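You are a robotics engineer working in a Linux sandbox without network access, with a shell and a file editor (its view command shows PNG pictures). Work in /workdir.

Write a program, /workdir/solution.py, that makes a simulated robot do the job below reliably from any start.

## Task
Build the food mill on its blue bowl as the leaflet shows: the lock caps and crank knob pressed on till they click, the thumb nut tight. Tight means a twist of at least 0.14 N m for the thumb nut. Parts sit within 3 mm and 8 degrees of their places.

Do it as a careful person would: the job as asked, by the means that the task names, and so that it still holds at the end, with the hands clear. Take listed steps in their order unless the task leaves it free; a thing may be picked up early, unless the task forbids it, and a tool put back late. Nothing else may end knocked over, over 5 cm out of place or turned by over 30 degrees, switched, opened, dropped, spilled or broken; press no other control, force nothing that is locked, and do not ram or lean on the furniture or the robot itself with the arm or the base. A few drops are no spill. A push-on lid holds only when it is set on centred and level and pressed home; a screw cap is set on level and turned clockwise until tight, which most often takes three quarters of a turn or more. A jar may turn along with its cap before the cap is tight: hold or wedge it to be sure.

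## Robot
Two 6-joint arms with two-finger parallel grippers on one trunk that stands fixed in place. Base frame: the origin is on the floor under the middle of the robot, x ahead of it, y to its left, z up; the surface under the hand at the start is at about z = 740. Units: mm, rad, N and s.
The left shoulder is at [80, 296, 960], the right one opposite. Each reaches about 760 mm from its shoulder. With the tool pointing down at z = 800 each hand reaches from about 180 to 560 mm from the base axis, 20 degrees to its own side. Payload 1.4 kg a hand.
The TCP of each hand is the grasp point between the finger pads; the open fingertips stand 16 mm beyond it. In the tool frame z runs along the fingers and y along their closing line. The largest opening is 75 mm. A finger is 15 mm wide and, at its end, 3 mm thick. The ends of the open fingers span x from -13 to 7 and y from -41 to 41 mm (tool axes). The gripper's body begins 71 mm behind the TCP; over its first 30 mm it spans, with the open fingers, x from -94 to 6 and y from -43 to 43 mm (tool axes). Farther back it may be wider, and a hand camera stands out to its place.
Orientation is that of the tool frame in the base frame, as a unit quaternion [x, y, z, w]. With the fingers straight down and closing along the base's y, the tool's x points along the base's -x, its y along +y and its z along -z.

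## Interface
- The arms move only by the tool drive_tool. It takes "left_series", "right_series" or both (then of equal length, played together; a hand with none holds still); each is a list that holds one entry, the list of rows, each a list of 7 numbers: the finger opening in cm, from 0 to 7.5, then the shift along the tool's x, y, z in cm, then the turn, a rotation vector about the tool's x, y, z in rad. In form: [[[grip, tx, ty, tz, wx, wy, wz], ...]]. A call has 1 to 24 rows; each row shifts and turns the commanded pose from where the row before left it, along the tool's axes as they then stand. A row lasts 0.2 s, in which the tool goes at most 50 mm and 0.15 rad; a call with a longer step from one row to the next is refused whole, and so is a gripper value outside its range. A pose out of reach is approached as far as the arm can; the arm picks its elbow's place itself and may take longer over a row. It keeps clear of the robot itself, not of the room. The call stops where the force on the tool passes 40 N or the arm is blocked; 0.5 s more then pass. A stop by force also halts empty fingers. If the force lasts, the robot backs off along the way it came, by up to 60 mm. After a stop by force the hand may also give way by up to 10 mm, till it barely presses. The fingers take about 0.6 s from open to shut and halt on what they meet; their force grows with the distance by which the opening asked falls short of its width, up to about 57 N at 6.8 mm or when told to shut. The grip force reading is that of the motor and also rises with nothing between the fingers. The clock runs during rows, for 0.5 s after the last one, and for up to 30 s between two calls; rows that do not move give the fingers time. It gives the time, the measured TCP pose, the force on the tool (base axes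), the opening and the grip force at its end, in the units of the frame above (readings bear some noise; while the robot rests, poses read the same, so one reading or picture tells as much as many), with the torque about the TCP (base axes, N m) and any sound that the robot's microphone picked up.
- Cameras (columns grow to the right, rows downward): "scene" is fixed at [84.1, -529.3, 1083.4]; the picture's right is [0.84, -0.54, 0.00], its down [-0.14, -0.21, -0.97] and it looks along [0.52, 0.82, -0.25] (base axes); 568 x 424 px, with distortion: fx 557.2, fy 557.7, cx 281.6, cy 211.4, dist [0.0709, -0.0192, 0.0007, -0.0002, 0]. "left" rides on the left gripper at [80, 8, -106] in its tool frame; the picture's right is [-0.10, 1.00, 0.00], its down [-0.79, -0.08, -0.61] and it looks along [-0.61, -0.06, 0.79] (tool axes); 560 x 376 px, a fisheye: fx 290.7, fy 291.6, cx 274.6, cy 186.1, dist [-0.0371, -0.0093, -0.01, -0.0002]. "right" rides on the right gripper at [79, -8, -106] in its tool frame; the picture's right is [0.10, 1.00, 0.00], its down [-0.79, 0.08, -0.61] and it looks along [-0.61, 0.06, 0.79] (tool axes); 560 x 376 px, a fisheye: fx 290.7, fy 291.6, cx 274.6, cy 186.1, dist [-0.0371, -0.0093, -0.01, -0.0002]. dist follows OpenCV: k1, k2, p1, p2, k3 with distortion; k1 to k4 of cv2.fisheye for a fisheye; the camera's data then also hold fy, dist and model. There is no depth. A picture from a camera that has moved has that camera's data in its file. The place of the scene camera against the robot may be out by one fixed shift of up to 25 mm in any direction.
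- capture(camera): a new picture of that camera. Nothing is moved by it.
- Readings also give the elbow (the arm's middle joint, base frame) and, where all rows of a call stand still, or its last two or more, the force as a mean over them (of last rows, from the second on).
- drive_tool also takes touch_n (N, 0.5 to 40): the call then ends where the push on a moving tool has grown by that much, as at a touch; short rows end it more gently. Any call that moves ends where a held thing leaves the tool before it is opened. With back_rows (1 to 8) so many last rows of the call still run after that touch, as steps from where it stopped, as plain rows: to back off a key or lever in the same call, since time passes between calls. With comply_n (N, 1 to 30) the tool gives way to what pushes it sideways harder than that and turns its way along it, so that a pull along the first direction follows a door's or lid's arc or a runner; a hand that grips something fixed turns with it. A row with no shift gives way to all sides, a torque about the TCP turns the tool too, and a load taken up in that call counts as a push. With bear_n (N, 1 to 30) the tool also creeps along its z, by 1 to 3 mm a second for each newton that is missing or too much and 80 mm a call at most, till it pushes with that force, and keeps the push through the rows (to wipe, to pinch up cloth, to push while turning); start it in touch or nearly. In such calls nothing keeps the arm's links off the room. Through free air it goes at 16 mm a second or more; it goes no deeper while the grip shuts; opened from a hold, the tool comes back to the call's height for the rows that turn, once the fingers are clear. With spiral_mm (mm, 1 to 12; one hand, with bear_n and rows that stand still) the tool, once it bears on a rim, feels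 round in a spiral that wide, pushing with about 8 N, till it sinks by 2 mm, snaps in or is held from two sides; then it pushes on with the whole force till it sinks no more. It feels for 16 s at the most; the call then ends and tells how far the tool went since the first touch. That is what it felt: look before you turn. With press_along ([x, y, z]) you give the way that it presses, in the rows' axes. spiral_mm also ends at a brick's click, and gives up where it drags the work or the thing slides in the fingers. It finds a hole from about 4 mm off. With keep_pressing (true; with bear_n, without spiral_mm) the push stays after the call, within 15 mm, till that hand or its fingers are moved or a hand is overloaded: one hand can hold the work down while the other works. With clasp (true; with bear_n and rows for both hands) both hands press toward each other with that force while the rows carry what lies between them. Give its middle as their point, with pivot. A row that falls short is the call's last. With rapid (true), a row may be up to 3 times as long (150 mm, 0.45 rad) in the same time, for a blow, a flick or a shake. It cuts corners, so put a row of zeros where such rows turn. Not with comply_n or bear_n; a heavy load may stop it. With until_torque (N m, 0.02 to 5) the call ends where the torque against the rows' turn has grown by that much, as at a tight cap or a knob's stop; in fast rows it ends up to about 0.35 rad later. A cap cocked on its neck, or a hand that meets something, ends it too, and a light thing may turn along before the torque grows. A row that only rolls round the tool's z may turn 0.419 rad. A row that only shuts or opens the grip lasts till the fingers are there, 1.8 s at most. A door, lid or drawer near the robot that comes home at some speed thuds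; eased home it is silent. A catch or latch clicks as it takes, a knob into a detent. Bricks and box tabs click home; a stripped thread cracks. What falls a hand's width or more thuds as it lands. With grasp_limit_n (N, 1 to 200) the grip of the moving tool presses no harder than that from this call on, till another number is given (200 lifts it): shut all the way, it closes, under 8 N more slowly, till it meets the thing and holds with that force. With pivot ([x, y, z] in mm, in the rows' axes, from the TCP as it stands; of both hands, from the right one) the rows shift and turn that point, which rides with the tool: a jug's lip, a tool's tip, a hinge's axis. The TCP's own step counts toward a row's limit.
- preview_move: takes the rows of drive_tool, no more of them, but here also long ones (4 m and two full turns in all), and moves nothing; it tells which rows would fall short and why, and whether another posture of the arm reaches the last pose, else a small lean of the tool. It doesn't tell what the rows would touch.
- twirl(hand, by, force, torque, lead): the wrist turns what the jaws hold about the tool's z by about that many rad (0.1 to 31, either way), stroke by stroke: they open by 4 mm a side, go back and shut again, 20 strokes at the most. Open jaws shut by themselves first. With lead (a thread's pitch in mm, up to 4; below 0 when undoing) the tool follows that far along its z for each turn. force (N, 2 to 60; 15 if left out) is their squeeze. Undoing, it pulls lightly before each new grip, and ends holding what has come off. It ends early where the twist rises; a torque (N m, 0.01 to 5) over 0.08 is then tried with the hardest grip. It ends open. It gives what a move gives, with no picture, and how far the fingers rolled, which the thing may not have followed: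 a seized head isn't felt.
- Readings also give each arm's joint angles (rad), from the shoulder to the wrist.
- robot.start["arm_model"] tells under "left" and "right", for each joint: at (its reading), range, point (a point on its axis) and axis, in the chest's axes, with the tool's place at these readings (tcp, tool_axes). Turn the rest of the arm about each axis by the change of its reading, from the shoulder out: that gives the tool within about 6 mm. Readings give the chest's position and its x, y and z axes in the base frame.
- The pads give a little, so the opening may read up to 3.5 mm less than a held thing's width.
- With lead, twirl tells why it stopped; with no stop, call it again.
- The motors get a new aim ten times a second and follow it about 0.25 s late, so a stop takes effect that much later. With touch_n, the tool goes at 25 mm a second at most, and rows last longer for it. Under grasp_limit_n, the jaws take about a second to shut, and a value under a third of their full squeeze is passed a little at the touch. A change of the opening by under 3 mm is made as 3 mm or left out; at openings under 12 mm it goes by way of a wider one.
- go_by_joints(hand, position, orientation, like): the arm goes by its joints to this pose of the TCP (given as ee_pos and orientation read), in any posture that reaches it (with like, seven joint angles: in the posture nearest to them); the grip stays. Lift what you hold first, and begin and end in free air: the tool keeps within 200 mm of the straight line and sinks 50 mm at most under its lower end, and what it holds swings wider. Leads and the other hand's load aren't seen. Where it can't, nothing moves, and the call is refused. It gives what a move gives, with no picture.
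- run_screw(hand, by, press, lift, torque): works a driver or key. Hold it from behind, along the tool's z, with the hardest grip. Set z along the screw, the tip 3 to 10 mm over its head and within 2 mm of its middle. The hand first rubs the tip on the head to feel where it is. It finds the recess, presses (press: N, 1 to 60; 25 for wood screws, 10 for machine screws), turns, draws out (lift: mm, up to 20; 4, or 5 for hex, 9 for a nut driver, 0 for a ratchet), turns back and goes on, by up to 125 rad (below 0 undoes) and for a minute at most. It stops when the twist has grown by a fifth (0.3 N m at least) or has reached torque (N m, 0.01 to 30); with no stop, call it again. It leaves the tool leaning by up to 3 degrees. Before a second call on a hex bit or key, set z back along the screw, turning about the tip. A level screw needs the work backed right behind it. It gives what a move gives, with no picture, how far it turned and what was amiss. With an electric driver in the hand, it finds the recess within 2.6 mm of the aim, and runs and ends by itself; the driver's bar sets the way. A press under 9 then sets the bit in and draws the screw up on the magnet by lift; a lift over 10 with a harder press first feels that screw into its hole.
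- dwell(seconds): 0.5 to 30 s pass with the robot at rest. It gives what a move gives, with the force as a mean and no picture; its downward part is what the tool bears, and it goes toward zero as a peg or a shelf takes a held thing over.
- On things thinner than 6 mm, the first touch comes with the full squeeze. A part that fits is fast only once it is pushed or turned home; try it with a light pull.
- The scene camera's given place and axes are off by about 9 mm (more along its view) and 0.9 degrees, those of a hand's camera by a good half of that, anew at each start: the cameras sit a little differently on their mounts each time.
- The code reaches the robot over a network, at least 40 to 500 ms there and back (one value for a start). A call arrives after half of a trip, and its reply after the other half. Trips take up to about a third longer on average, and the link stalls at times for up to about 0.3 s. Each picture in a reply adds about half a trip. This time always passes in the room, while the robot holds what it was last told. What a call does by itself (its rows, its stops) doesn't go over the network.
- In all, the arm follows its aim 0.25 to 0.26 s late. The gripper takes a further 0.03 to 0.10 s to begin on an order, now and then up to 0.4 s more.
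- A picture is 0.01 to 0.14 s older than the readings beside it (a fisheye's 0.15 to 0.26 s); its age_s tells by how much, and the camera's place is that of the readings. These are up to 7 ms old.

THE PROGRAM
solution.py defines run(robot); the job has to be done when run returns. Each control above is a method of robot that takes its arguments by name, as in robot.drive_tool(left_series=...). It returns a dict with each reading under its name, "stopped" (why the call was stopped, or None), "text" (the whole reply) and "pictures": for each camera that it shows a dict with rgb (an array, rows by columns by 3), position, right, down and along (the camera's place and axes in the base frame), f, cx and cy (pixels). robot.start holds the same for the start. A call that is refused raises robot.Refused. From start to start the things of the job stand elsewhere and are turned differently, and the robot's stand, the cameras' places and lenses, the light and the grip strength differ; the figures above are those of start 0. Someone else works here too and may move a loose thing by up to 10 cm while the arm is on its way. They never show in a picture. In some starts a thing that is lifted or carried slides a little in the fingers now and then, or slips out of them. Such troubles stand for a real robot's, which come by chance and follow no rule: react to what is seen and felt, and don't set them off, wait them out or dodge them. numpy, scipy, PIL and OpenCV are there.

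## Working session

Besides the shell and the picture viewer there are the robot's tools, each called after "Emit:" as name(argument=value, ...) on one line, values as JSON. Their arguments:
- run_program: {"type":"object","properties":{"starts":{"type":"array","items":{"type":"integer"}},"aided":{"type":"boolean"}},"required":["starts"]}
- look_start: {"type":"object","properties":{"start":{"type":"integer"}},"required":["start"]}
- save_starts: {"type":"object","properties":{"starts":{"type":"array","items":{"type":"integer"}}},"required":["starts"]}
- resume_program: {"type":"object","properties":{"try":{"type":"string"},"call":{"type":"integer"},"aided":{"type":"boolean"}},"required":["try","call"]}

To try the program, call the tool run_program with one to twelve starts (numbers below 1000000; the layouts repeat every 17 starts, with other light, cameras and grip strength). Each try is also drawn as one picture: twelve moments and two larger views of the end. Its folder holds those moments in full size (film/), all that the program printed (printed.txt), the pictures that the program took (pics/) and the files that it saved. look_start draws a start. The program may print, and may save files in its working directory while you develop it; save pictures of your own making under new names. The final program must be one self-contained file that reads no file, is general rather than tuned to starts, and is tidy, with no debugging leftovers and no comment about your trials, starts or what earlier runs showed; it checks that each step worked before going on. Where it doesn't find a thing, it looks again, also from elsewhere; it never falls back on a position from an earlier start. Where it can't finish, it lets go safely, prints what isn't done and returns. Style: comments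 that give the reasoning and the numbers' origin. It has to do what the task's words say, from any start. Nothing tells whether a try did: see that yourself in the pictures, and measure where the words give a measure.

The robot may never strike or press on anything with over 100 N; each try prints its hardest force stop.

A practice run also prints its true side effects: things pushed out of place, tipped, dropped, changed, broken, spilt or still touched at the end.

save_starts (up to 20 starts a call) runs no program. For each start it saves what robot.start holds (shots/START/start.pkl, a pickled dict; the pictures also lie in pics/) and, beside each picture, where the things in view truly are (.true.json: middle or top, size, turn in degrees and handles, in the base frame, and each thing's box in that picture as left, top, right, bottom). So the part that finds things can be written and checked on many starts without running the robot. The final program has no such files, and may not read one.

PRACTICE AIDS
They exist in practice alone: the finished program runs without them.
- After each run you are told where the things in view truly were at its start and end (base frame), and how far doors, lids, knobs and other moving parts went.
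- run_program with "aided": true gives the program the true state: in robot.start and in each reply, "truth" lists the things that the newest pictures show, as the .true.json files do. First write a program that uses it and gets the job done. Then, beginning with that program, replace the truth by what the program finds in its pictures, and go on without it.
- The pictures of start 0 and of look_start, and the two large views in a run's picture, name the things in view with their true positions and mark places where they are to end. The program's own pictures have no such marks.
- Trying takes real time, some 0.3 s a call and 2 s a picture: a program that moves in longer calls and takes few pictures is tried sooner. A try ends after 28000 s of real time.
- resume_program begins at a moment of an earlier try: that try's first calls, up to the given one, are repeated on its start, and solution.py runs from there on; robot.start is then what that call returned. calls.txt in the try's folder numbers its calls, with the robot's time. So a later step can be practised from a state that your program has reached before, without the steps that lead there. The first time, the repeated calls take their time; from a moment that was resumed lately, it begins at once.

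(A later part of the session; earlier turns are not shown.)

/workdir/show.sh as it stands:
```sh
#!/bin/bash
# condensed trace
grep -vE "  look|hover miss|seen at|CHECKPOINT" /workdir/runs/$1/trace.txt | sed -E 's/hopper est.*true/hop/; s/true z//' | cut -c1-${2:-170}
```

Emit:
resume_program(try="028_start45", call=793, aided=true)

```text
start 45: the program ran to its end; ended at 7150 s after 5489 calls; force stops 0; side effects: none; picture: runs/034_start45/film.png
truly, at the start (base frame, mm): mill bowl middle [538.0, 150.0, 771.0], turned -89.0 degrees; mill hopper middle [586.0, 352.0, 786.0], turned -72.0 degrees; sieve disc middle [640.0, -144.0, 754.0], turned -39.0 degrees; mill rotor middle [603.0, 0.0, 790.0], turned -54.0 degrees; rotor spring middle [453.0, 257.0, 750.0], turned -30.0 degrees; spring collar middle [327.0, 281.0, 745.0], turned -25.0 degrees; mill bridge middle [474.0, -70.0, 745.0], turned 26.0 degrees; mill crank middle [415.0, 304.0, 753.0], turned 59.0 degrees; lock cap middle [389.0, 241.0, 748.0], turned -160.0 degrees; lock cap middle [322.0, 121.0, 748.0], turned -25.0 degrees; thumb nut middle [397.0, 115.0, 751.0], turned 94.0 degrees; crank knob middle [337.0, 66.0, 751.0], turned -65.0 degrees; red tin lid middle [359.0, -271.0, 746.0], turned -91.0 degrees; annatto tin middle [444.0, -272.0, 764.0], turned -91.0 degrees; orange tin lid middle [358.0, -351.0, 746.0], turned -91.0 degrees; thyme tin middle [443.0, -352.0, 764.0], turned -91.0 degrees
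truly, at the end (base frame, mm): mill bowl middle [556.0, 144.0, 771.0], turned -142.0 degrees; mill hopper middle [555.0, 145.0, 830.0], turned -89.0 degrees; sieve disc middle [555.0, 146.0, 801.0], turned -119.0 degrees; mill rotor middle [555.0, 146.0, 840.0], turned 18.0 degrees; rotor spring middle [555.0, 146.0, 834.0], turned -18.0 degrees; spring collar middle [555.0, 146.0, 849.0], turned 6.0 degrees; mill bridge middle [555.0, 146.0, 860.0], turned -89.0 degrees; mill crank middle [555.0, 122.0, 881.0], turned -90.0 degrees; lock cap middle [553.0, 218.0, 873.0], turned 136.0 degrees; lock cap middle [557.0, 72.0, 873.0], turned -67.0 degrees; thumb nut middle [555.0, 146.0, 890.0], turned -170.0 degrees; crank knob middle [455.0, 125.0, 751.0], turned -34.0 degrees; red tin lid middle [359.0, -271.0, 746.0], turned -91.0 degrees; orange tin lid middle [358.0, -351.0, 746.0], turned -91.0 degrees; annatto tin middle [444.0, -272.0, 764.0], turned -91.0 degrees; thyme tin middle [443.0, -352.0, 764.0], turned -91.0 degrees
Setback: the nut does not get tight.
Setback: the nut does not get tight.
Setback: the nut does not get tight.
Setback: the nut does not get tight.
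Setback: the nut does not get tight.
Setback: the nut does not get tight.
Setback: the knob does not click.
Setback: the knob does not click.
Setback: the left arm was stopped: stopped in row 7 (left hand): the held thing left the tool; the commanded pose is now the measured one.
Setback: the mill is not where it was seen.
Setback: the knob does not click.
Setback: the knob does not click.
```

```bash
cd /workdir; cat runs/034_start45/printed.txt; ./show.sh 034_start45
```

```text
Setback: the nut does not get tight.
Setback: the nut does not get tight.
Setback: the nut does not get tight.
Setback: the nut does not get tight.
Setback: the nut does not get tight.
Setback: the nut does not get tight.
Setback: the knob does not click.
Setback: the knob does not click.
Setback: the left arm was stopped: stopped in row 7 (left hand): the held thing left the tool; the commanded pose is now the measured one.
Setback: the mill is not where it was seen.
Setback: the knob does not click.
Setback: the knob does not click.
[0] == nut
[3]  pick left pitch 22 nut est [397.7 114.2 749.9] y-3 t0.2 z739.1 true [397 115 751] y94 t0 z740
[16]  picked left open 25.7 slid [ 0.2 -0.4 -0.  -0.7 -1.  -0. ]
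[35]  lower nut -> 0.6 at [-0.3  1.2 -1.1] F [ 1.07 -0.44  5.93]
[36]   widest -70
[36]   widest 70
[41]   stroke 6 [0.08 0.08 0.05] F [-2.8, 1.5, 7.3] R [ 1.4  -0.15 -0.04]
[46]   nut over rotor 94.7  [885.0, 907.0] nut 56 rot -47 crank -48 (-1) bowl -89 hop [538 149 830] y-33 t0 z784
[59]   stroke 6 [0.06 0.06 0.06 0.08 0.08 0.08] F [-4.2, 1.1, 4.1] R [ 0.73  0.36 -0.16]
[76]   stroke 6 [0.05 0.05 0.1  0.08 0.09 0.08] F [1.4, 0.3, 13.4] R [-0.06  0.4  -0.12]
[82]   nut over rotor 94.0  [884.0, 906.0] nut 139 rot -50 crank -50 (0) bowl -89 hop [539 149 830] y-33 t0 z784
[95]   stroke 6 [0.04 0.08 0.07 0.06 0.06 0.05] F [-2.9, 0.7, 5.0] R [0.16 0.32 0.09]
[105]   stroke 6 [0.07] F [-4.0, 2.2, 4.3] R [-0.13  0.02  0.09]
[111]   nut over rotor 92.9  [883.0, 906.0] nut -140 rot -53 crank -53 (0) bowl -89 hop [539 149 830] y-33 t0 z784
[119]   stroke 6 [0.08] F [-3.0, -1.1, 7.7] R [ 0.17  0.36 -0.04]
[128]   stroke 6 [0.08] F [-3.9, 0.7, 1.2] R [0.54 0.55 0.18]
[133]   nut over rotor 92.2  [882.0, 905.0] nut -58 rot -64 crank -63 (1) bowl -89 hop [539 149 830] y-33 t0 z784
[141]   stroke 6 [0.09] F [-2.5, -0.5, 10.6] R [-0.02 -0.29 -0.02]
[150]   stroke 6 [0.09] F [-3.9, -0.2, 5.3] R [0.25 0.01 0.21]
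[156]   nut over rotor 91.4  [882.0, 904.0] nut 24 rot -65 crank -64 (1) bowl -89 hop [539 149 830] y-33 t0 z784
[161]   stroke 6 [0.08] F [-3.3, -0.5, 6.7] R [ 0.07 -0.23 -0.09]
[172]   stroke 6 [0.1] F [-2.6, 0.2, 7.1] R [-0.17 -0.25 -0.16]
[178]   nut over rotor 90.7  [881.0, 903.0] nut 105 rot -65 crank -65 (0) bowl -89 hop [539 150 830] y-33 t0 z784
[186]   stroke 6 [0.06] F [-2.9, 0.7, 7.8] R [-0.06  0.05 -0.17]
[197]   stroke 6 [0.08] F [-3.7, 1.0, 5.8] R [ 0.27 -0.09  0.13]
[199]   widest -70
[205]  crank found crank est [549.3 127.8 880.9] y-68 t4.2 z869.5 true [549 128 879] y-68 t6 z863 nut proud 1.1
[211]  stop set [-26.84 -45.18  22.24] [ 0.52  0.83 -0.2 ]
[211]   widest -70
[211]   widest 20
[213]   nut over rotor 89.9  [880.0, 903.0] nut -172 rot -66 crank -68 (-2) bowl -89 hop [539 150 830] y-33 t0 z784
[235]   stroke 20 [0.06 0.08 0.07 0.05 0.09 0.06 0.07 0.1  0.05 0.05 0.08 0.06 0.11 0.05 0.12] F [-1.3, 1.0, 18.2] R [-0.33 -0.37 -0.01]
[239]   nut over rotor 89.4  [880.0, 902.0] nut 100 rot -67 crank -71 (-4) bowl -89 hop [539 150 830] y-33 t0 z784
[259]   stroke 20 [0.04 0.06 0.07 0.13 0.05 0.08 0.03 0.05 0.05 0.05 0.04 0.05 0.08 0.06 0.06] F [-2.2, 0.7, 20.3] R [-0.18 -0.15 -0.31]
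[263]   nut over rotor 89.2  [880.0, 902.0] nut 12 rot -68 crank -74 (-6) bowl -89 hop [539 150 830] y-33 t0 z784
[285]   stroke 20 [0.07 0.05 0.08 0.06 0.06 0.06 0.08 0.05 0.05 0.08 0.07 0.08 0.06 0.09 0.07] F [-1.7, -0.1, 20.6] R [0.   0.04 0.19]
[290]   SURPRISE l bridge
[290]   nut over rotor 89.2  [879.0, 902.0] nut -77 rot -69 crank -76 (-7) bowl -89 hop [539 150 830] y-34 t0 z784
[312]   stroke 20 [0.07 0.05 0.05 0.05 0.07 0.05 0.09 0.05 0.08 0.06 0.12 0.08 0.09 0.04 0.04] F [-1.8, -0.1, 22.3] R [-0.33  0.18 -0.26]
[317]   SURPRISE l bridge
[317]   nut over rotor 89.1  [879.0, 902.0] nut -166 rot -70 crank -80 (-10) bowl -89 hop [539 150 830] y-34 t0 z784
[337]   stroke 20 [0.02 0.08 0.08 0.06 0.06 0.11 0.06 0.06 0.01 0.06 0.05 0.13 0.19 0.2  0.18] F [0.8, -1.0, 22.3] R [ 0.   -0.17 -0.13]
[342]   SURPRISE l bridge
[342]   nut over rotor 88.9  [879.0, 901.0] nut 104 rot -83 crank -94 (-11) bowl -90 hop [539 150 830] y-34 t0 z784
[362]   stroke 20 [0.18 0.21 0.2  0.2  0.21 0.18 0.22 0.23 0.22 0.27 0.29 0.3  0.24 0.19 0.22] F [-1.3, 0.1, 21.4] R [-0.64 -0.14  0.12]
[367]   SURPRISE l bridge
[367]   nut over rotor 89.1  [879.0, 901.0] nut 16 rot -162 crank -111 (-9) bowl -90 hop [539 150 830] y-34 t0 z784
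[387]   stroke 20 [0.2  0.22 0.22 0.21 0.24 0.19 0.26 0.25 0.19 0.21 0.22 0.19 0.23 0.18 0.2 ] F [-0.9, -0.2, 20.9] R [-0.32  0.06  0.06]
[391]   SURPRISE l bridge
[391]   nut over rotor 89.1  [879.0, 901.0] nut -71 rot 111 crank -111 (18) bowl -91 hop [539 150 830] y-35 t0 z784
[411]   stroke 20 [0.27 0.28 0.28 0.23 0.16 0.24 0.21 0.18 0.23 0.24 0.21 0.25 0.26 0.25 0.2 ] F [-0.7, 0.6, 21.9] R [-0.45 -0.15  0.09]
[415]   nut over rotor 88.5  [879.0, 901.0] nut -160 rot 23 crank -112 (-15) bowl -91 hop [539 150 830] y-36 t0 z784
[436]   stroke 20 [0.19 0.18 0.21 0.25 0.22 0.24 0.24 0.26 0.26 0.2  0.19 0.21 0.23 0.21 0.22] F [-0.8, -0.8, 21.5] R [-0.41  0.19 -0.2 ]
[441]   SURPRISE l bridge
[441]   nut over rotor 89.3  [879.0, 901.0] nut 113 rot -64 crank -112 (12) bowl -92 hop [540 150 830] y-36 t0 z784
[462]   stroke 20 [0.24 0.25 0.24 0.25 0.2  0.2  0.23 0.2  0.17 0.2  0.22 0.2  0.25 0.3  0.18] F [-0.4, -0.2, 20.6] R [-0.56  0.42 -0.42]
[466]   SURPRISE l bridge
[466]   nut over rotor 89.3  [879.0, 901.0] nut 25 rot -152 crank -112 (-20) bowl -92 hop [540 149 830] y-37 t0 z784
[487]   stroke 20 [0.2  0.19 0.14 0.18 0.21 0.25 0.21 0.25 0.29 0.2  0.2  0.18 0.2  0.2  0.19] F [-0.9, -1.3, 20.2] R [-0.35  0.16  0.18]
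[492]   SURPRISE l bridge
[492]   nut over rotor 89.5  [879.0, 901.0] nut -62 rot 121 crank -114 (5) bowl -93 hop [540 149 830] y-37 t0 z784
[514]   stroke 20 [0.21 0.22 0.23 0.25 0.27 0.24 0.19 0.23 0.21 0.18 0.2  0.24 0.2  0.22 0.23] F [-1.2, -0.5, 19.8] R [-1.22 -0.04  0.49]
[518]   nut over rotor 89.0  [879.0, 901.0] nut -144 rot 39 crank -114 (27) bowl -93 hop [540 149 830] y-38 t0 z784
[538]   stroke 20 [0.25 0.22 0.15 0.2  0.17 0.23 0.21 0.23 0.24 0.22 0.27 0.25 0.21 0.17 0.2 ] F [-1.2, -0.8, 19.4] R [-0.32  0.14  0.62]
[543]   nut over rotor 88.5  [879.0, 901.0] nut 129 rot -48 crank -113 (-5) bowl -94 hop [540 149 830] y-38 t0 z784
[563]   stroke 20 [0.17 0.22 0.22 0.17 0.29 0.26 0.27 0.19 0.21 0.21 0.2  0.22 0.19 0.21 0.21] F [-0.5, -0.3, 20.6] R [-0.86  0.38  0.7 ]
[567]   SURPRISE l bridge
[567]   nut over rotor 89.3  [879.0, 901.0] nut 42 rot -135 crank -114 (21) bowl -94 hop [540 149 830] y-39 t0 z784
[587]   stroke 20 [0.24 0.26 0.23 0.17 0.2  0.23 0.17 0.19 0.21 0.2  0.25 0.25 0.22 0.21 0.22] F [-1.3, -0.2, 20.0] R [-0.2   0.45  0.21]
[592]   SURPRISE l bridge
[592]   nut over rotor 89.7  [879.0, 901.0] nut -48 rot 135 crank -113 (-8) bowl -95 hop [540 150 830] y-39 t0 z784
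[613]   stroke 20 [0.18 0.2  0.21 0.22 0.21 0.21 0.24 0.22 0.22 0.21 0.2  0.18 0.19 0.22 0.22] F [-0.1, -0.4, 18.8] R [-0.56  0.01 -0.12]
[617]   SURPRISE l bridge
[617]   nut over rotor 89.6  [879.0, 901.0] nut -137 rot 47 crank -113 (20) bowl -95 hop [540 150 830] y-40 t0 z784
[639]   stroke 20 [0.25 0.23 0.23 0.18 0.16 0.21 0.21 0.17 0.23 0.2  0.22 0.24 0.28 0.26 0.2 ] F [-0.9, -0.8, 19.7] R [-0.47  0.37  0.22]
[643]   nut over rotor 88.8  [879.0, 901.0] nut 135 rot -42 crank -113 (-11) bowl -96 hop [540 150 830] y-40 t0 z784
[665]   stroke 20 [0.21 0.18 0.23 0.22 0.2  0.22 0.26 0.22 0.2  0.21 0.21 0.23 0.2  0.23 0.2 ] F [-0.7, -0.8, 20.0] R [-0.17 -0.05  0.26]
[669]   nut over rotor 88.7  [879.0, 901.0] nut 48 rot -129 crank -113 (16) bowl -96 hop [540 150 830] y-41 t0 z784
[689]   stroke 20 [0.2  0.27 0.29 0.26 0.19 0.19 0.23 0.2  0.24 0.22 0.21 0.26 0.28 0.27 0.23] F [-0.7, 0.8, 20.9] R [-0.18 -0.12 -0.35]
[694]   nut over rotor 88.6  [879.0, 901.0] nut -40 rot 144 crank -113 (-17) bowl -97 hop [540 149 830] y-41 t0 z784
[715]   stroke 20 [0.15 0.21 0.2  0.21 0.21 0.18 0.18 0.21 0.25 0.29 0.21 0.19 0.21 0.18 0.22] F [0.5, -1.2, 21.0] R [-0.36  0.27  0.33]
[720]   nut over rotor 88.5  [879.0, 901.0] nut -121 rot 63 crank -112 (5) bowl -97 hop [540 150 830] y-42 t0 z784
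[741]   stroke 20 [0.23 0.16 0.25 0.26 0.24 0.22 0.19 0.18 0.22 0.23 0.16 0.21 0.24 0.28 0.25] F [0.0, 0.5, 20.7] R [-0.87  0.13  0.55]
[745]   nut over rotor 88.6  [879.0, 901.0] nut 151 rot -26 crank -112 (-26) bowl -98 hop [540 150 830] y-43 t0 z784
[765]   stroke 20 [0.17 0.19 0.16 0.17 0.21 0.25 0.22 0.22 0.25 0.29 0.25 0.23 0.2  0.21 0.2 ] F [-1.3, 0.5, 20.2] R [-0.16  0.05 -0.11]
[770]   nut over rotor 88.7  [879.0, 901.0] nut 62 rot -115 crank -113 (2) bowl -98 hop [540 150 830] y-43 t0 z784
[790]   stroke 20 [0.22 0.21 0.19 0.32 0.31 0.27 0.24 0.19 0.19 0.21 0.24 0.19 0.19 0.25 0.28] F [1.2, -0.6, 21.9] R [-0.66  0.28  0.53]
[794]   nut over rotor 88.8  [879.0, 901.0] nut -26 rot 159 crank -114 (27) bowl -99 hop [541 150 830] y-44 t0 z784
[815]   stroke 20 [0.27 0.23 0.23 0.21 0.22 0.23 0.24 0.23 0.22 0.27 0.24 0.27 0.22 0.2  0.21] F [-0.6, 0.0, 20.5] R [-0.49  0.05  0.19]
[820]   nut over rotor 88.8  [879.0, 901.0] nut -114 rot 71 crank -113 (-4) bowl -99 hop [541 149 830] y-44 t0 z784
[840]   stroke 20 [0.24 0.25 0.19 0.21 0.25 0.23 0.25 0.23 0.22 0.21 0.21 0.23 0.24 0.2  0.22] F [-0.5, 0.4, 21.2] R [0.04 0.19 0.49]
[845]   nut over rotor 88.5  [879.0, 901.0] nut 161 rot -14 crank -113 (21) bowl -100 hop [541 149 830] y-45 t0 z784
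[867]   stroke 20 [0.21 0.21 0.22 0.22 0.22 0.17 0.19 0.21 0.21 0.19 0.2  0.18 0.19 0.27 0.25] F [-1.7, 0.2, 17.7] R [-0.81  0.17  0.22]
[872]   nut over rotor 88.6  [879.0, 901.0] nut 81 rot -93 crank -112 (-19) bowl -100 hop [541 150 830] y-45 t0 z784
[893]   stroke 20 [0.18 0.18 0.19 0.19 0.21 0.22 0.19 0.23 0.27 0.27 0.18 0.19 0.22 0.19 0.19] F [-0.8, 0.7, 20.4] R [-0.38 -0.15  0.11]
[898]   nut over rotor 88.5  [879.0, 901.0] nut -5 rot -179 crank -112 (7) bowl -101 hop [541 150 830] y-46 t0 z784
[918]   stroke 20 [0.21 0.23 0.21 0.27 0.29 0.2  0.18 0.24 0.23 0.27 0.25 0.18 0.24 0.29 0.27] F [-0.9, -0.2, 21.5] R [-0.68  0.39  0.61]
[922]   nut over rotor 88.7  [879.0, 901.0] nut -93 rot 92 crank -112 (-24) bowl -101 hop [541 150 830] y-46 t0 z784
[944]   stroke 20 [0.17 0.21 0.24 0.18 0.25 0.23 0.25 0.26 0.3  0.29 0.29 0.2  0.19 0.22 0.19] F [0.2, 0.1, 21.4] R [-0.39  0.02  0.27]
[949]   nut over rotor 88.6  [879.0, 901.0] nut 177 rot 4 crank -115 (1) bowl -102 hop [541 150 830] y-47 t0 z784
[970]   stroke 20 [0.19 0.19 0.18 0.25 0.27 0.2  0.21 0.23 0.16 0.2  0.18 0.18 0.19 0.23 0.28] F [-2.2, -0.1, 20.0] R [-0.41  0.36  0.02]
[974]   nut over rotor 88.7  [879.0, 901.0] nut 90 rot -84 crank -116 (28) bowl -102 hop [541 150 830] y-48 t0 z784
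[995]   stroke 20 [0.2  0.23 0.16 0.23 0.22 0.21 0.21 0.25 0.24 0.25 0.27 0.23 0.19 0.21 0.18] F [-0.1, -0.4, 20.9] R [-0.57  0.54  0.17]
[999]   nut over rotor 88.5  [879.0, 901.0] nut 3 rot -171 crank -115 (-4) bowl -103 hop [541 150 830] y-48 t0 z784
[1020]   stroke 20 [0.19 0.22 0.22 0.23 0.25 0.23 0.31 0.25 0.21 0.17 0.21 0.23 0.16 0.2  0.26] F [-0.4, -0.8, 21.6] R [-0.77  0.17  0.07]
[1024]   nut over rotor 88.6  [879.0, 901.0] nut -83 rot 104 crank -115 (21) bowl -103 hop [541 150 830] y-49 t0 z784
[1044]   stroke 20 [0.27 0.25 0.21 0.24 0.23 0.21 0.21 0.18 0.27 0.25 0.27 0.28 0.31 0.24 0.22] F [0.2, 0.5, 21.7] R [-0.52  0.4   0.02]
[1049]   nut over rotor 88.4  [879.0, 901.0] nut -167 rot 22 crank -114 (-16) bowl -104 hop [541 150 830] y-49 t0 z784
[1070]   stroke 20 [0.17 0.18 0.21 0.18 0.17 0.22 0.24 0.28 0.26 0.25 0.19 0.2  0.21 0.21 0.19] F [-1.5, -1.1, 20.5] R [-0.34  0.4   0.15]
[1075]   nut over rotor 88.6  [879.0, 901.0] nut 106 rot -66 crank -114 (12) bowl -104 hop [541 150 830] y-50 t0 z784
[1096]   stroke 20 [0.21 0.24 0.3  0.31 0.21 0.23 0.23 0.19 0.24 0.18 0.2  0.27 0.28 0.32 0.23] F [-1.4, 0.0, 20.8] R [-0.48  0.26  0.37]
[1101]   nut over rotor 88.7  [879.0, 901.0] nut 17 rot -154 crank -114 (-20) bowl -105 hop [542 150 830] y-50 t0 z784
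[1121]   stroke 20 [0.17 0.21 0.21 0.16 0.24 0.22 0.22 0.26 0.26 0.25 0.22 0.23 0.2  0.24 0.21] F [-1.8, -0.3, 21.8] R [-0.6  -0.12  0.28]
[1123] SETBACK the nut does not get tight
[1123] WITHDRAW left None
[1126] WITHDRAW right None
[1129] == nut
[1144]   widest -70
[1144]   widest 70
[1149]   stroke 6 [0.09 0.05 0.09] F [-3.3, 0.1, 1.8] R [ 0.68 -0.17  0.27]
[1154]   SURPRISE l bridge
[1154]   nut over rotor 88.9  [879.0, 901.0] nut -133 rot 55 crank -176 (9) bowl -106 hop [542 149 830] y-51 t0 z784
[1167]   stroke 6 [0.1  0.13 0.09 0.08 0.08 0.09] F [-3.9, 1.8, 1.2] R [ 0.23  0.01 -0.28]
[1169]   widest -70
[1174]   SURPRISE r nut
[1174]  crank found crank est [557.6 133.6 881.6] y-46 t1.9 z869.2 true [558 167 881] y45 t1 z868 nut proud -0.2
[1181]  stop set [-27.29 -44.19  22.26] [ 0.51  0.83 -0.2 ]
[1181]   widest -70
[1181]   widest 20
[1185]   nut over rotor 88.7  [879.0, 901.0] nut 88 rot -84 crank 45 (9) bowl -106 hop [541 150 830] y-51 t0 z784
[1207]   stroke 20 [0.17 0.19 0.18 0.14 0.14 0.11 0.22 0.2  0.18 0.17 0.19 0.2  0.15 0.19 0.23] F [-1.0, 0.6, 20.4] R [ 0.   -0.61  0.06]
[1212]   nut over rotor 88.7  [879.0, 901.0] nut -2 rot -173 crank -44 (9) bowl -106 hop [541 150 830] y-52 t0 z784
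[1234]   stroke 20 [0.2  0.23 0.24 0.19 0.21 0.22 0.18 0.21 0.18 0.18 0.17 0.24 0.26 0.23 0.3 ] F [-1.8, -0.2, 20.5] R [-1.05 -0.23  0.29]
[1239]   nut over rotor 88.8  [879.0, 901.0] nut -89 rot 99 crank -113 (28) bowl -107 hop [541 150 830] y-52 t0 z784
[1260]   stroke 20 [0.26 0.23 0.18 0.21 0.18 0.2  0.19 0.18 0.22 0.26 0.27 0.21 0.2  0.12 0.19] F [-2.3, -0.5, 17.0] R [-0.43  0.    0.37]
[1265]   nut over rotor 88.8  [879.0, 901.0] nut -171 rot 17 crank -113 (-10) bowl -107 hop [541 150 830] y-53 t0 z784
[1287]   stroke 20 [0.17 0.16 0.16 0.2  0.18 0.22 0.28 0.23 0.26 0.21 0.21 0.2  0.18 0.2  0.19] F [-1.2, -0.4, 18.0] R [-0.02  0.32  0.25]
[1291]   nut over rotor 88.6  [879.0, 901.0] nut 105 rot -67 crank -112 (15) bowl -108 hop [541 149 830] y-53 t0 z784
[1312]   stroke 20 [0.21 0.27 0.26 0.25 0.18 0.16 0.19 0.16 0.21 0.19 0.21 0.26 0.27 0.26 0.22] F [-1.2, -0.1, 19.3] R [-0.23 -0.02  0.09]
[1317]   nut over rotor 88.9  [879.0, 901.0] nut 16 rot -156 crank -113 (-17) bowl -108 hop [541 149 830] y-54 t0 z784
[1337]   stroke 20 [0.21 0.21 0.25 0.24 0.23 0.24 0.25 0.25 0.27 0.24 0.19 0.22 0.2  0.24 0.18] F [0.4, 0.4, 21.6] R [-0.37 -0.13  0.61]
[1342]   nut over rotor 89.0  [879.0, 901.0] nut -72 rot 116 crank -114 (10) bowl -109 hop [541 149 830] y-55 t0 z784
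[1364]   stroke 20 [0.23 0.22 0.27 0.29 0.22 0.22 0.21 0.21 0.18 0.21 0.22 0.23 0.27 0.27 0.24] F [-2.2, 1.6, 21.0] R [-0.49 -0.17  0.07]
[1369]   nut over rotor 89.0  [879.0, 901.0] nut -160 rot 28 crank -113 (-21) bowl -109 hop [541 149 830] y-55 t0 z784
[1391]   stroke 20 [0.21 0.21 0.2  0.21 0.21 0.17 0.2  0.23 0.26 0.25 0.19 0.18 0.22 0.18 0.19] F [-1.4, -0.2, 20.4] R [-0.19  0.06  0.23]
[1396]   nut over rotor 89.0  [879.0, 901.0] nut 112 rot -60 crank -114 (6) bowl -110 hop [542 149 830] y-56 t0 z784
[1418]   stroke 20 [0.19 0.19 0.23 0.27 0.24 0.18 0.19 0.16 0.17 0.2  0.19 0.21 0.2  0.25 0.26] F [-0.7, 0.2, 18.5] R [-0.72 -0.09  0.59]
< truncated lines 161-442 >
...2 830] y-96 t0 z784
[3956]   stroke 20 [0.18 0.16] F [-1.3, 0.0, 20.0] R [-0.36  0.21  0.13]
[3961]   nut over rotor 89.4  [879.0, 901.0] nut 51 rot -121 crank -76 (-15) bowl -147 hop [549 142 830] y-96 t0 z784
[3968]   stroke 20 [0.19 0.21] F [-1.4, 0.3, 19.5] R [-0.07  0.08  0.2 ]
[3972]   nut over rotor 89.2  [879.0, 901.0] nut 42 rot -130 crank -84 (-14) bowl -147 hop [549 142 830] y-96 t0 z784
[3979]   stroke 20 [0.2  0.25] F [-3.5, 0.4, 21.5] R [-0.03 -0.17  0.05]
[3984]   nut over rotor 89.1  [879.0, 901.0] nut 33 rot -139 crank -93 (-14) bowl -147 hop [549 142 830] y-96 t0 z784
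[3991]   stroke 20 [0.15 0.17] F [-2.4, 0.0, 19.9] R [ 0.16 -0.1   0.44]
[3996]   nut over rotor 89.1  [879.0, 901.0] nut 26 rot -146 crank -101 (-15) bowl -147 hop [549 142 830] y-96 t0 z784
[4003]   stroke 20 [0.19 0.19] F [-2.3, 0.4, 20.2] R [0.03 0.07 0.26]
[4007]   nut over rotor 89.1  [879.0, 901.0] nut 17 rot -155 crank -108 (-13) bowl -147 hop [549 142 830] y-96 t0 z784
[4014]   stroke 20 [0.19 0.22] F [-2.2, -0.7, 20.3] R [-0.37 -0.09 -0.01]
[4019]   nut over rotor 89.2  [879.0, 901.0] nut 8 rot -164 crank -109 (-5) bowl -147 hop [549 142 830] y-96 t0 z784
[4028]   stroke 20 [0.15 0.23] F [-2.0, -0.9, 21.6] R [-0.23 -0.25  0.33]
[4032]   nut over rotor 89.1  [879.0, 901.0] nut 2 rot -170 crank -110 (0) bowl -148 hop [549 142 830] y-96 t0 z784
[4041]   stroke 20 [0.24 0.24] F [-1.2, -1.0, 20.9] R [-0.36  0.08  0.31]
[4046]   nut over rotor 89.2  [879.0, 901.0] nut -7 rot -179 crank -110 (9) bowl -148 hop [549 142 830] y-96 t0 z784
[4055]   stroke 20 [0.23 0.2 ] F [-1.4, 0.2, 19.7] R [-0.1   0.24 -0.09]
[4060]   nut over rotor 89.1  [879.0, 901.0] nut -15 rot 173 crank -110 (17) bowl -148 hop [549 142 830] y-96 t0 z784
[4067]   stroke 20 [0.2  0.23] F [0.4, -0.6, 20.7] R [-0.45 -0.16  0.34]
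[4072]   nut over rotor 88.9  [879.0, 901.0] nut -22 rot 167 crank -110 (23) bowl -148 hop [549 142 830] y-97 t0 z784
[4079]   stroke 20 [0.24 0.28] F [-3.0, 0.0, 21.3] R [-0.53 -0.01  0.5 ]
[4084]   nut over rotor 89.2  [879.0, 901.0] nut -30 rot 158 crank -114 (28) bowl -148 hop [549 142 830] y-97 t0 z784
[4091]   stroke 20 [0.21 0.22] F [-1.8, 0.0, 18.4] R [-0.29 -0.06  0.2 ]
[4096]   nut over rotor 89.0  [879.0, 901.0] nut -38 rot 150 crank -113 (-23) bowl -148 hop [549 142 830] y-97 t0 z784
[4104]   stroke 20 [0.2  0.21] F [-2.0, -0.7, 19.8] R [-0.42  0.35 -0.25]
[4109]   nut over rotor 88.9  [879.0, 901.0] nut -46 rot 142 crank -112 (-14) bowl -148 hop [549 142 830] y-97 t0 z784
[4118]   stroke 20 [0.2  0.18] F [-1.1, 0.8, 18.5] R [-0.45 -0.09  0.4 ]
[4123]   nut over rotor 89.2  [879.0, 901.0] nut -55 rot 133 crank -112 (-5) bowl -148 hop [549 142 830] y-97 t0 z784
[4130]   stroke 20 [0.15 0.18] F [-1.5, 1.5, 20.0] R [-0.83  0.14  0.63]
[4135]   nut over rotor 89.3  [879.0, 901.0] nut -63 rot 125 crank -113 (2) bowl -148 hop [549 142 830] y-97 t0 z784
[4144]   stroke 20 [0.22 0.16] F [-2.4, 0.5, 21.5] R [ 0.04  0.2  -0.1 ]
[4149]   nut over rotor 89.1  [879.0, 901.0] nut -71 rot 117 crank -113 (10) bowl -148 hop [549 142 830] y-97 t0 z784
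[4157]   stroke 20 [0.23 0.2 ] F [-0.5, -0.7, 21.4] R [-0.09  0.08  0.28]
[4162]   nut over rotor 89.0  [879.0, 901.0] nut -80 rot 108 crank -112 (20) bowl -148 hop [549 142 830] y-97 t0 z784
[4170]   stroke 20 [0.23 0.26] F [-1.9, 0.6, 18.3] R [-0.72 -0.15  0.51]
[4172] SETBACK the nut does not get tight
[4172] WITHDRAW left None
[4175] WITHDRAW right None
[4178] == nut
[4191]   widest -60
[4191]   widest 70
[4196]   stroke 6 [0.1  0.09 0.08] F [-4.5, 0.7, 1.7] R [-0.37  0.13 -0.26]
[4201]   nut over rotor 88.7  [879.0, 901.0] nut -148 rot 40 crank 179 (19) bowl -148 hop [550 142 830] y-97 t0 z784
[4214]   stroke 6 [0.08 0.13 0.14 0.11 0.14 0.07] F [-3.5, -0.2, 6.5] R [ 0.24 -0.02  0.  ]
[4216]   widest -60
[4221]  crank found crank est [564.7 161.3 881.9] y50 t1.1 z869.1 true [566 161 881] y49 t0 z868 nut proud -0.1
[4230]  stop set [-28.7  -41.95  23.17] [ 0.5   0.8  -0.34]
[4230]   widest -30
[4230]   widest -10
[4232]   nut over rotor 88.9  [879.0, 901.0] nut 83 rot -88 crank 49 (17) bowl -148 hop [550 142 830] y-97 t0 z784
[4243]   stroke 20 [0.18 0.18 0.19 0.2 ] F [-2.2, -0.8, 21.5] R [-0.83 -0.7   0.06]
[4249]   nut over rotor 88.5  [879.0, 901.0] nut 65 rot -107 crank 30 (17) bowl -148 hop [550 142 830] y-97 t0 z784
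[4260]   stroke 20 [0.01 0.21 0.23 0.21] F [-1.0, -0.4, 20.4] R [-0.24 -0.07 -0.23]
[4265]   nut over rotor 88.9  [879.0, 901.0] nut 52 rot -119 crank 17 (16) bowl -149 hop [550 142 830] y-97 t0 z784
[4276]   stroke 20 [0.21 0.18 0.18 0.15] F [-0.2, 0.2, 19.4] R [ 0.08 -0.15  0.03]
[4281]   nut over rotor 89.0  [879.0, 901.0] nut 33 rot -138 crank -3 (15) bowl -149 hop [550 142 830] y-98 t0 z784
[4290]   stroke 20 [0.24 0.23 0.16 0.12] F [0.4, -1.0, 20.8] R [-0.35 -0.25  0.12]
[4294]   nut over rotor 89.2  [879.0, 901.0] nut 15 rot -157 crank -22 (15) bowl -149 hop [549 142 830] y-98 t0 z784
[4304]   stroke 20 [0.16 0.17 0.22 0.19] F [-1.6, -0.3, 21.6] R [-0.06  0.37 -0.04]
[4309]   nut over rotor 89.3  [879.0, 901.0] nut -4 rot -175 crank -41 (14) bowl -149 hop [549 142 830] y-98 t0 z784
[4319]   stroke 20 [0.17 0.2  0.16 0.19] F [-1.0, -0.4, 20.7] R [-0.04  0.11 -0.08]
[4324]   nut over rotor 89.3  [879.0, 901.0] nut -21 rot 167 crank -58 (15) bowl -149 hop [549 142 830] y-98 t0 z784
[4335]   stroke 20 [0.21 0.21 0.2  0.2 ] F [-2.1, 0.0, 21.8] R [-0.04 -0.19  0.03]
[4340]   nut over rotor 89.2  [879.0, 901.0] nut -37 rot 152 crank -74 (14) bowl -149 hop [549 142 830] y-98 t0 z784
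[4351]   stroke 20 [0.17 0.15 0.2  0.21] F [-1.3, -0.1, 20.8] R [ 0.07  0.12 -0.04]
[4356]   nut over rotor 89.3  [879.0, 901.0] nut -56 rot 133 crank -93 (14) bowl -149 hop [549 142 830] y-99 t0 z784
[4366]   stroke 20 [0.18 0.2  0.2  0.22] F [-1.8, -0.4, 20.2] R [-0.62 -0.22  0.5 ]
[4371]   nut over rotor 89.2  [879.0, 901.0] nut -75 rot 113 crank -106 (21) bowl -149 hop [549 142 830] y-99 t0 z784
[4380]   stroke 20 [0.26 0.27 0.32 0.26] F [-0.7, 0.4, 20.7] R [0.07 0.08 0.26]
[4385]   nut over rotor 89.2  [879.0, 901.0] nut -94 rot 94 crank -108 (-22) bowl -150 hop [549 142 830] y-99 t0 z784
[4396]   stroke 20 [0.19 0.22 0.2  0.23] F [-0.2, 0.1, 21.8] R [-0.15  0.11  0.17]
[4400]   nut over rotor 89.3  [879.0, 901.0] nut -108 rot 80 crank -108 (-8) bowl -150 hop [549 142 830] y-99 t0 z784
[4410]   stroke 20 [0.19 0.23 0.22 0.2 ] F [-0.4, 1.0, 21.4] R [-0.81  0.43  0.2 ]
[4415]   nut over rotor 89.4  [879.0, 901.0] nut -127 rot 61 crank -109 (10) bowl -150 hop [549 142 830] y-99 t0 z784
[4426]   stroke 20 [0.16 0.22 0.28 0.28] F [-1.7, 0.5, 20.7] R [-0.46  0.05 -0.08]
[4431]   nut over rotor 89.2  [879.0, 901.0] nut -146 rot 42 crank -110 (28) bowl -150 hop [549 142 830] y-99 t0 z784
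[4442]   stroke 20 [0.18 0.27 0.24 0.23] F [-2.6, 0.4, 20.6] R [-0.28  0.4   0.13]
[4447]   nut over rotor 89.2  [879.0, 901.0] nut -165 rot 23 crank -110 (-13) bowl -150 hop [549 142 830] y-99 t0 z784
[4456]   stroke 20 [0.22 0.24 0.21 0.2 ] F [-1.4, 0.2, 20.6] R [-0.49 -0.1  -0.09]
[4461]   nut over rotor 89.4  [879.0, 901.0] nut 177 rot 5 crank -110 (5) bowl -150 hop [549 142 830] y-100 t0 z784
[4470]   stroke 20 [0.2  0.22 0.2  0.23] F [-1.4, 0.9, 20.7] R [-0.73  0.21 -0.01]
[4474]   nut over rotor 89.6  [879.0, 901.0] nut 160 rot -12 crank -110 (22) bowl -150 hop [549 142 830] y-100 t0 z784
[4484]   stroke 20 [0.25 0.26 0.23 0.24] F [-1.1, 0.0, 20.2] R [-0.47  0.25  0.25]
[4489]   nut over rotor 89.2  [879.0, 901.0] nut 142 rot -29 crank -110 (-21) bowl -150 hop [549 142 830] y-100 t0 z784
[4499]   stroke 20 [0.17 0.22 0.25 0.21] F [-1.8, 0.5, 21.3] R [-0.71 -0.1   0.31]
[4503]   nut over rotor 89.1  [879.0, 901.0] nut 123 rot -49 crank -110 (-1) bowl -151 hop [549 142 830] y-100 t0 z784
[4514]   stroke 20 [0.21 0.24 0.23 0.2 ] F [-1.7, -0.4, 20.4] R [-0.38 -0.01  0.38]
[4519]   nut over rotor 89.1  [879.0, 901.0] nut 104 rot -68 crank -110 (18) bowl -151 hop [549 142 830] y-100 t0 z784
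[4530]   stroke 20 [0.24 0.26 0.27 0.22] F [-0.7, -0.1, 20.1] R [-0.55  0.24  0.43]
[4535]   nut over rotor 89.1  [879.0, 901.0] nut 92 rot -79 crank -110 (29) bowl -151 hop [550 142 830] y-100 t0 z784
[4545]   stroke 20 [0.2  0.24 0.22 0.23] F [-1.2, -0.5, 19.4] R [-0.2  -0.32  0.07]
[4550]   nut over rotor 89.1  [879.0, 901.0] nut 75 rot -97 crank -110 (-13) bowl -151 hop [549 142 830] y-100 t0 z784
[4561]   stroke 20 [0.21 0.22 0.2  0.22] F [-1.9, 0.4, 19.9] R [-0.48  0.11  0.02]
[4566]   nut over rotor 89.3  [879.0, 901.0] nut 57 rot -115 crank -110 (5) bowl -151 hop [550 142 830] y-100 t0 z784
[4577]   stroke 20 [0.16 0.25 0.26 0.26] F [-2.5, 0.1, 22.4] R [-0.92 -0.08  0.8 ]
[4582]   nut over rotor 89.4  [879.0, 901.0] nut 38 rot -133 crank -111 (22) bowl -151 hop [550 142 830] y-101 t0 z784
[4592]   stroke 20 [0.28 0.24 0.3  0.28] F [-0.9, 0.1, 20.3] R [-0.66 -0.38 -0.18]
[4598]   nut over rotor 89.1  [879.0, 901.0] nut 24 rot -148 crank -110 (-22) bowl -151 hop [550 142 830] y-101 t0 z784
[4608]   stroke 20 [0.19 0.19 0.2  0.22] F [-2.1, -0.1, 19.7] R [-0.39  0.05  0.03]
[4613]   nut over rotor 88.9  [879.0, 901.0] nut 6 rot -166 crank -109 (-3) bowl -152 hop [550 142 830] y-101 t0 z784
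[4622]   stroke 20 [0.19 0.22 0.23 0.21] F [0.4, -0.4, 20.1] R [0.11 0.14 0.19]
[4626]   nut over rotor 89.3  [879.0, 901.0] nut -13 rot 175 crank -110 (15) bowl -152 hop [550 142 830] y-101 t0 z784
[4637]   stroke 20 [0.23 0.31 0.28 0.25] F [-2.5, 0.2, 24.2] R [-0.02 -0.1   0.44]
[4642]   nut over rotor 89.5  [879.0, 901.0] nut -32 rot 157 crank -110 (-27) bowl -152 hop [550 142 830] y-101 t0 z784
[4653]   stroke 20 [0.17 0.2  0.26 0.22] F [-1.4, -0.2, 20.2] R [-0.43  0.09 -0.19]
[4658]   nut over rotor 89.3  [879.0, 901.0] nut -50 rot 138 crank -110 (-8) bowl -152 hop [550 142 830] y-101 t0 z784
[4669]   stroke 20 [0.22 0.17 0.21 0.22] F [-1.8, 0.1, 21.0] R [-0.22 -0.2  -0.38]
[4674]   nut over rotor 89.2  [879.0, 901.0] nut -69 rot 120 crank -110 (10) bowl -152 hop [550 142 830] y-102 t0 z784
[4684]   stroke 20 [0.13 0.2  0.2  0.27] F [0.6, -0.8, 21.0] R [-0.48 -0.11  0.53]
[4689]   nut over rotor 89.2  [879.0, 901.0] nut -82 rot 106 crank -111 (23) bowl -152 hop [550 142 830] y-102 t0 z784
[4698]   stroke 20 [0.28 0.26 0.26 0.23] F [-1.7, 1.0, 20.8] R [-0.32 -0.27 -0.12]
[4703]   nut over rotor 89.2  [879.0, 901.0] nut -101 rot 88 crank -111 (-19) bowl -152 hop [550 142 830] y-102 t0 z784
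[4714]   stroke 20 [0.19 0.21 0.23 0.21] F [-1.0, -0.6, 21.5] R [-0.1   0.25 -0.2 ]
[4718]   nut over rotor 89.1  [879.0, 901.0] nut -120 rot 68 crank -111 (1) bowl -152 hop [550 142 830] y-102 t0 z784
[4727]   stroke 20 [0.2  0.19 0.24 0.24] F [-1.2, 1.0, 22.0] R [-0.2   0.33  0.14]
[4732]   nut over rotor 89.2  [879.0, 901.0] nut -138 rot 51 crank -110 (19) bowl -153 hop [550 142 830] y-102 t0 z784
[4741]   stroke 20 [0.17 0.22 0.26 0.23] F [-0.5, 0.1, 20.7] R [-0.5   0.08  0.33]
[4746]   nut over rotor 89.2  [879.0, 901.0] nut -150 rot 38 crank -112 (-30) bowl -153 hop [550 142 830] y-102 t0 z784
[4755]   stroke 20 [0.25 0.22 0.2  0.2 ] F [-2.0, -0.7, 18.9] R [-0.4   0.03 -0.23]
[4759]   nut over rotor 89.3  [879.0, 901.0] nut -169 rot 19 crank -112 (-11) bowl -153 hop [550 142 830] y-102 t0 z784
[4770]   stroke 20 [0.2  0.2  0.21 0.2 ] F [-2.0, 0.6, 19.5] R [-0.36 -0.18  0.36]
[4772] SETBACK the nut does not get tight
[4772] WITHDRAW left None
[4775] WITHDRAW right None
[4778] == knob
[4786]  pick left pitch 22 knob est [335.4  64.5 751.4] y115 t89.8 z751.4 true [337  66 751] y-65 t88 z739
[4798]  picked left open 21.1 slid [-3.8  0.4  1.1  0.8  7.7 -0. ]
[4806]  lower knob -> 3.3 at [1.1 1.2 0.6] F [-2.05 -2.51  9.71]
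[4811]  pick left pitch 14 knob est [381.5  59.6 751. ] y60 t90.0 z751.0 true [385  61 751] y-120 t88 z739
[4823]  picked left open 21.1 slid [ 1.4 -0.2  0.9 -0.2 -1.2  0. ]
[4862]   SURPRISE r knob
[4876]  lower knob -> -8.6 at [ 0.5 -0.1 -9.3] F [-0.98  0.21  1.78]
[4883]   !! ['stopped in row 3 (left hand): the arm was blocked (hand on something outside); the commanded pose is now the measured one']
[4884] SETBACK the knob does not click
[4884] WITHDRAW left knob
[4893]  lower knob -> -1.2 at [-1.3 -0.4 -3.1] F [0.73 1.64 6.87]
[4898] WITHDRAW right None
[4901] == knob
[4908]  pick left pitch 14 knob est [381.2  57.9 750.9] y60 t89.9 z750.9 true [384  60 751] y-30 t90 z738
[4925]  picked left open 20.8 slid [ 0.3 -0.6  0.7 -1.1  0.5  0.1]
[4936]   SURPRISE r knob
[4941]   SURPRISE r hopper
[4974]  lower knob -> -9.9 at [  0.1   0.2 -10.5] F [-0.16  0.06  1.43]
[4981]   !! ['stopped in row 4 (left hand): the arm was blocked (hand on something outside); the commanded pose is now the measured one']
[4982] SETBACK the knob does not click
[4982] WITHDRAW left knob
[4991]  lower knob -> 0.0 at [-0.6  1.  -1.7] F [-0.68  1.36  6.77]
[4995] WITHDRAW right None
[4998] == knob
[5005]  pick left pitch 22 knob est [383.2  56.3 750.9] y59 t89.9 z750.8 true [386  58 751] y-31 t89 z735
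[5016]  picked left open 21.1 slid [ 0.1 -0.1 -0.4 -0.  -2.3  0. ]
[5017]   !! ['heard: thud', 'stopped in row 7 (left hand): the held thing left the tool; the commanded pose is now the measured one']
[5017] SETBACK the left arm was stopped: stopped in row 7 (left hand): the held thing left the tool; the commanded pose is now the measured one
[5017] WITHDRAW left knob
[5020] WITHDRAW right None
[5023] == knob
[5027] SEARCH knob
[5037]  find True knob est [440.6 126.  751. ] y-118 t90.0 z751.0 true [442 125 751] y-30 t90 z738
[5041]  pick left pitch 30 knob est [440.7 125.2 750.9] y61 t90.0 z751.0 true [442 125 751] y-30 t90 z738
[5056]  picked left open 20.8 slid [ 0.3 -0.2  0.3 -0.5 -1.7  0. ]
[5060] SETBACK the mill is not where it was seen
[5060] WITHDRAW left knob
[5070]  lower knob -> 1.3 at [2.9 1.5 0.1] F [-2.7   1.54  4.9 ]
[5075] WITHDRAW right None
[5078] == knob
[5084]  pick left pitch 30 knob est [445.7 125.5 751.1] y61 t90.0 z751.1 true [447 126 751] y-31 t90 z738
[5097]  picked left open 20.8 slid [ 0.8 -0.4  0.2 -0.9 -1.   0.1]
[5135]  lower knob -> -9.9 at [ -0.2  -0.1 -10.8] F [-0.21 -0.71  1.58]
[5143]   !! ['stopped in row 4 (left hand): the arm was blocked (hand on something outside); the commanded pose is now the measured one']
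[5144] SETBACK the knob does not click
[5144] WITHDRAW left knob
[5155]  lower knob -> 1.2 at [ 1.3  2.5 -0.1] F [-2.79  1.63  5.36]
[5160] WITHDRAW right None
[5163] == knob
[5170]  pick left pitch 30 knob est [447.2 126.4 751.2] y61 t90.0 z751.3 true [449 126 751] y-33 t90 z738
[5183]  picked left open 20.8 slid [ 1.1 -0.4 -0.1 -0.6 -1.8  0.1]
[5237]  lower knob -> -11.1 at [  0.2   0.  -11.4] F [-0.97  0.08  0.67]
[5245]   !! ['stopped in row 4 (left hand): the arm was blocked (hand on something outside); the commanded pose is now the measured one']
[5246] SETBACK the knob does not click
[5246] WITHDRAW left knob
[5257]  lower knob -> 1.5 at [ 2.6  2.3 -0.5] F [-1.52 -1.54  7.41]
[5262] WITHDRAW right None
```

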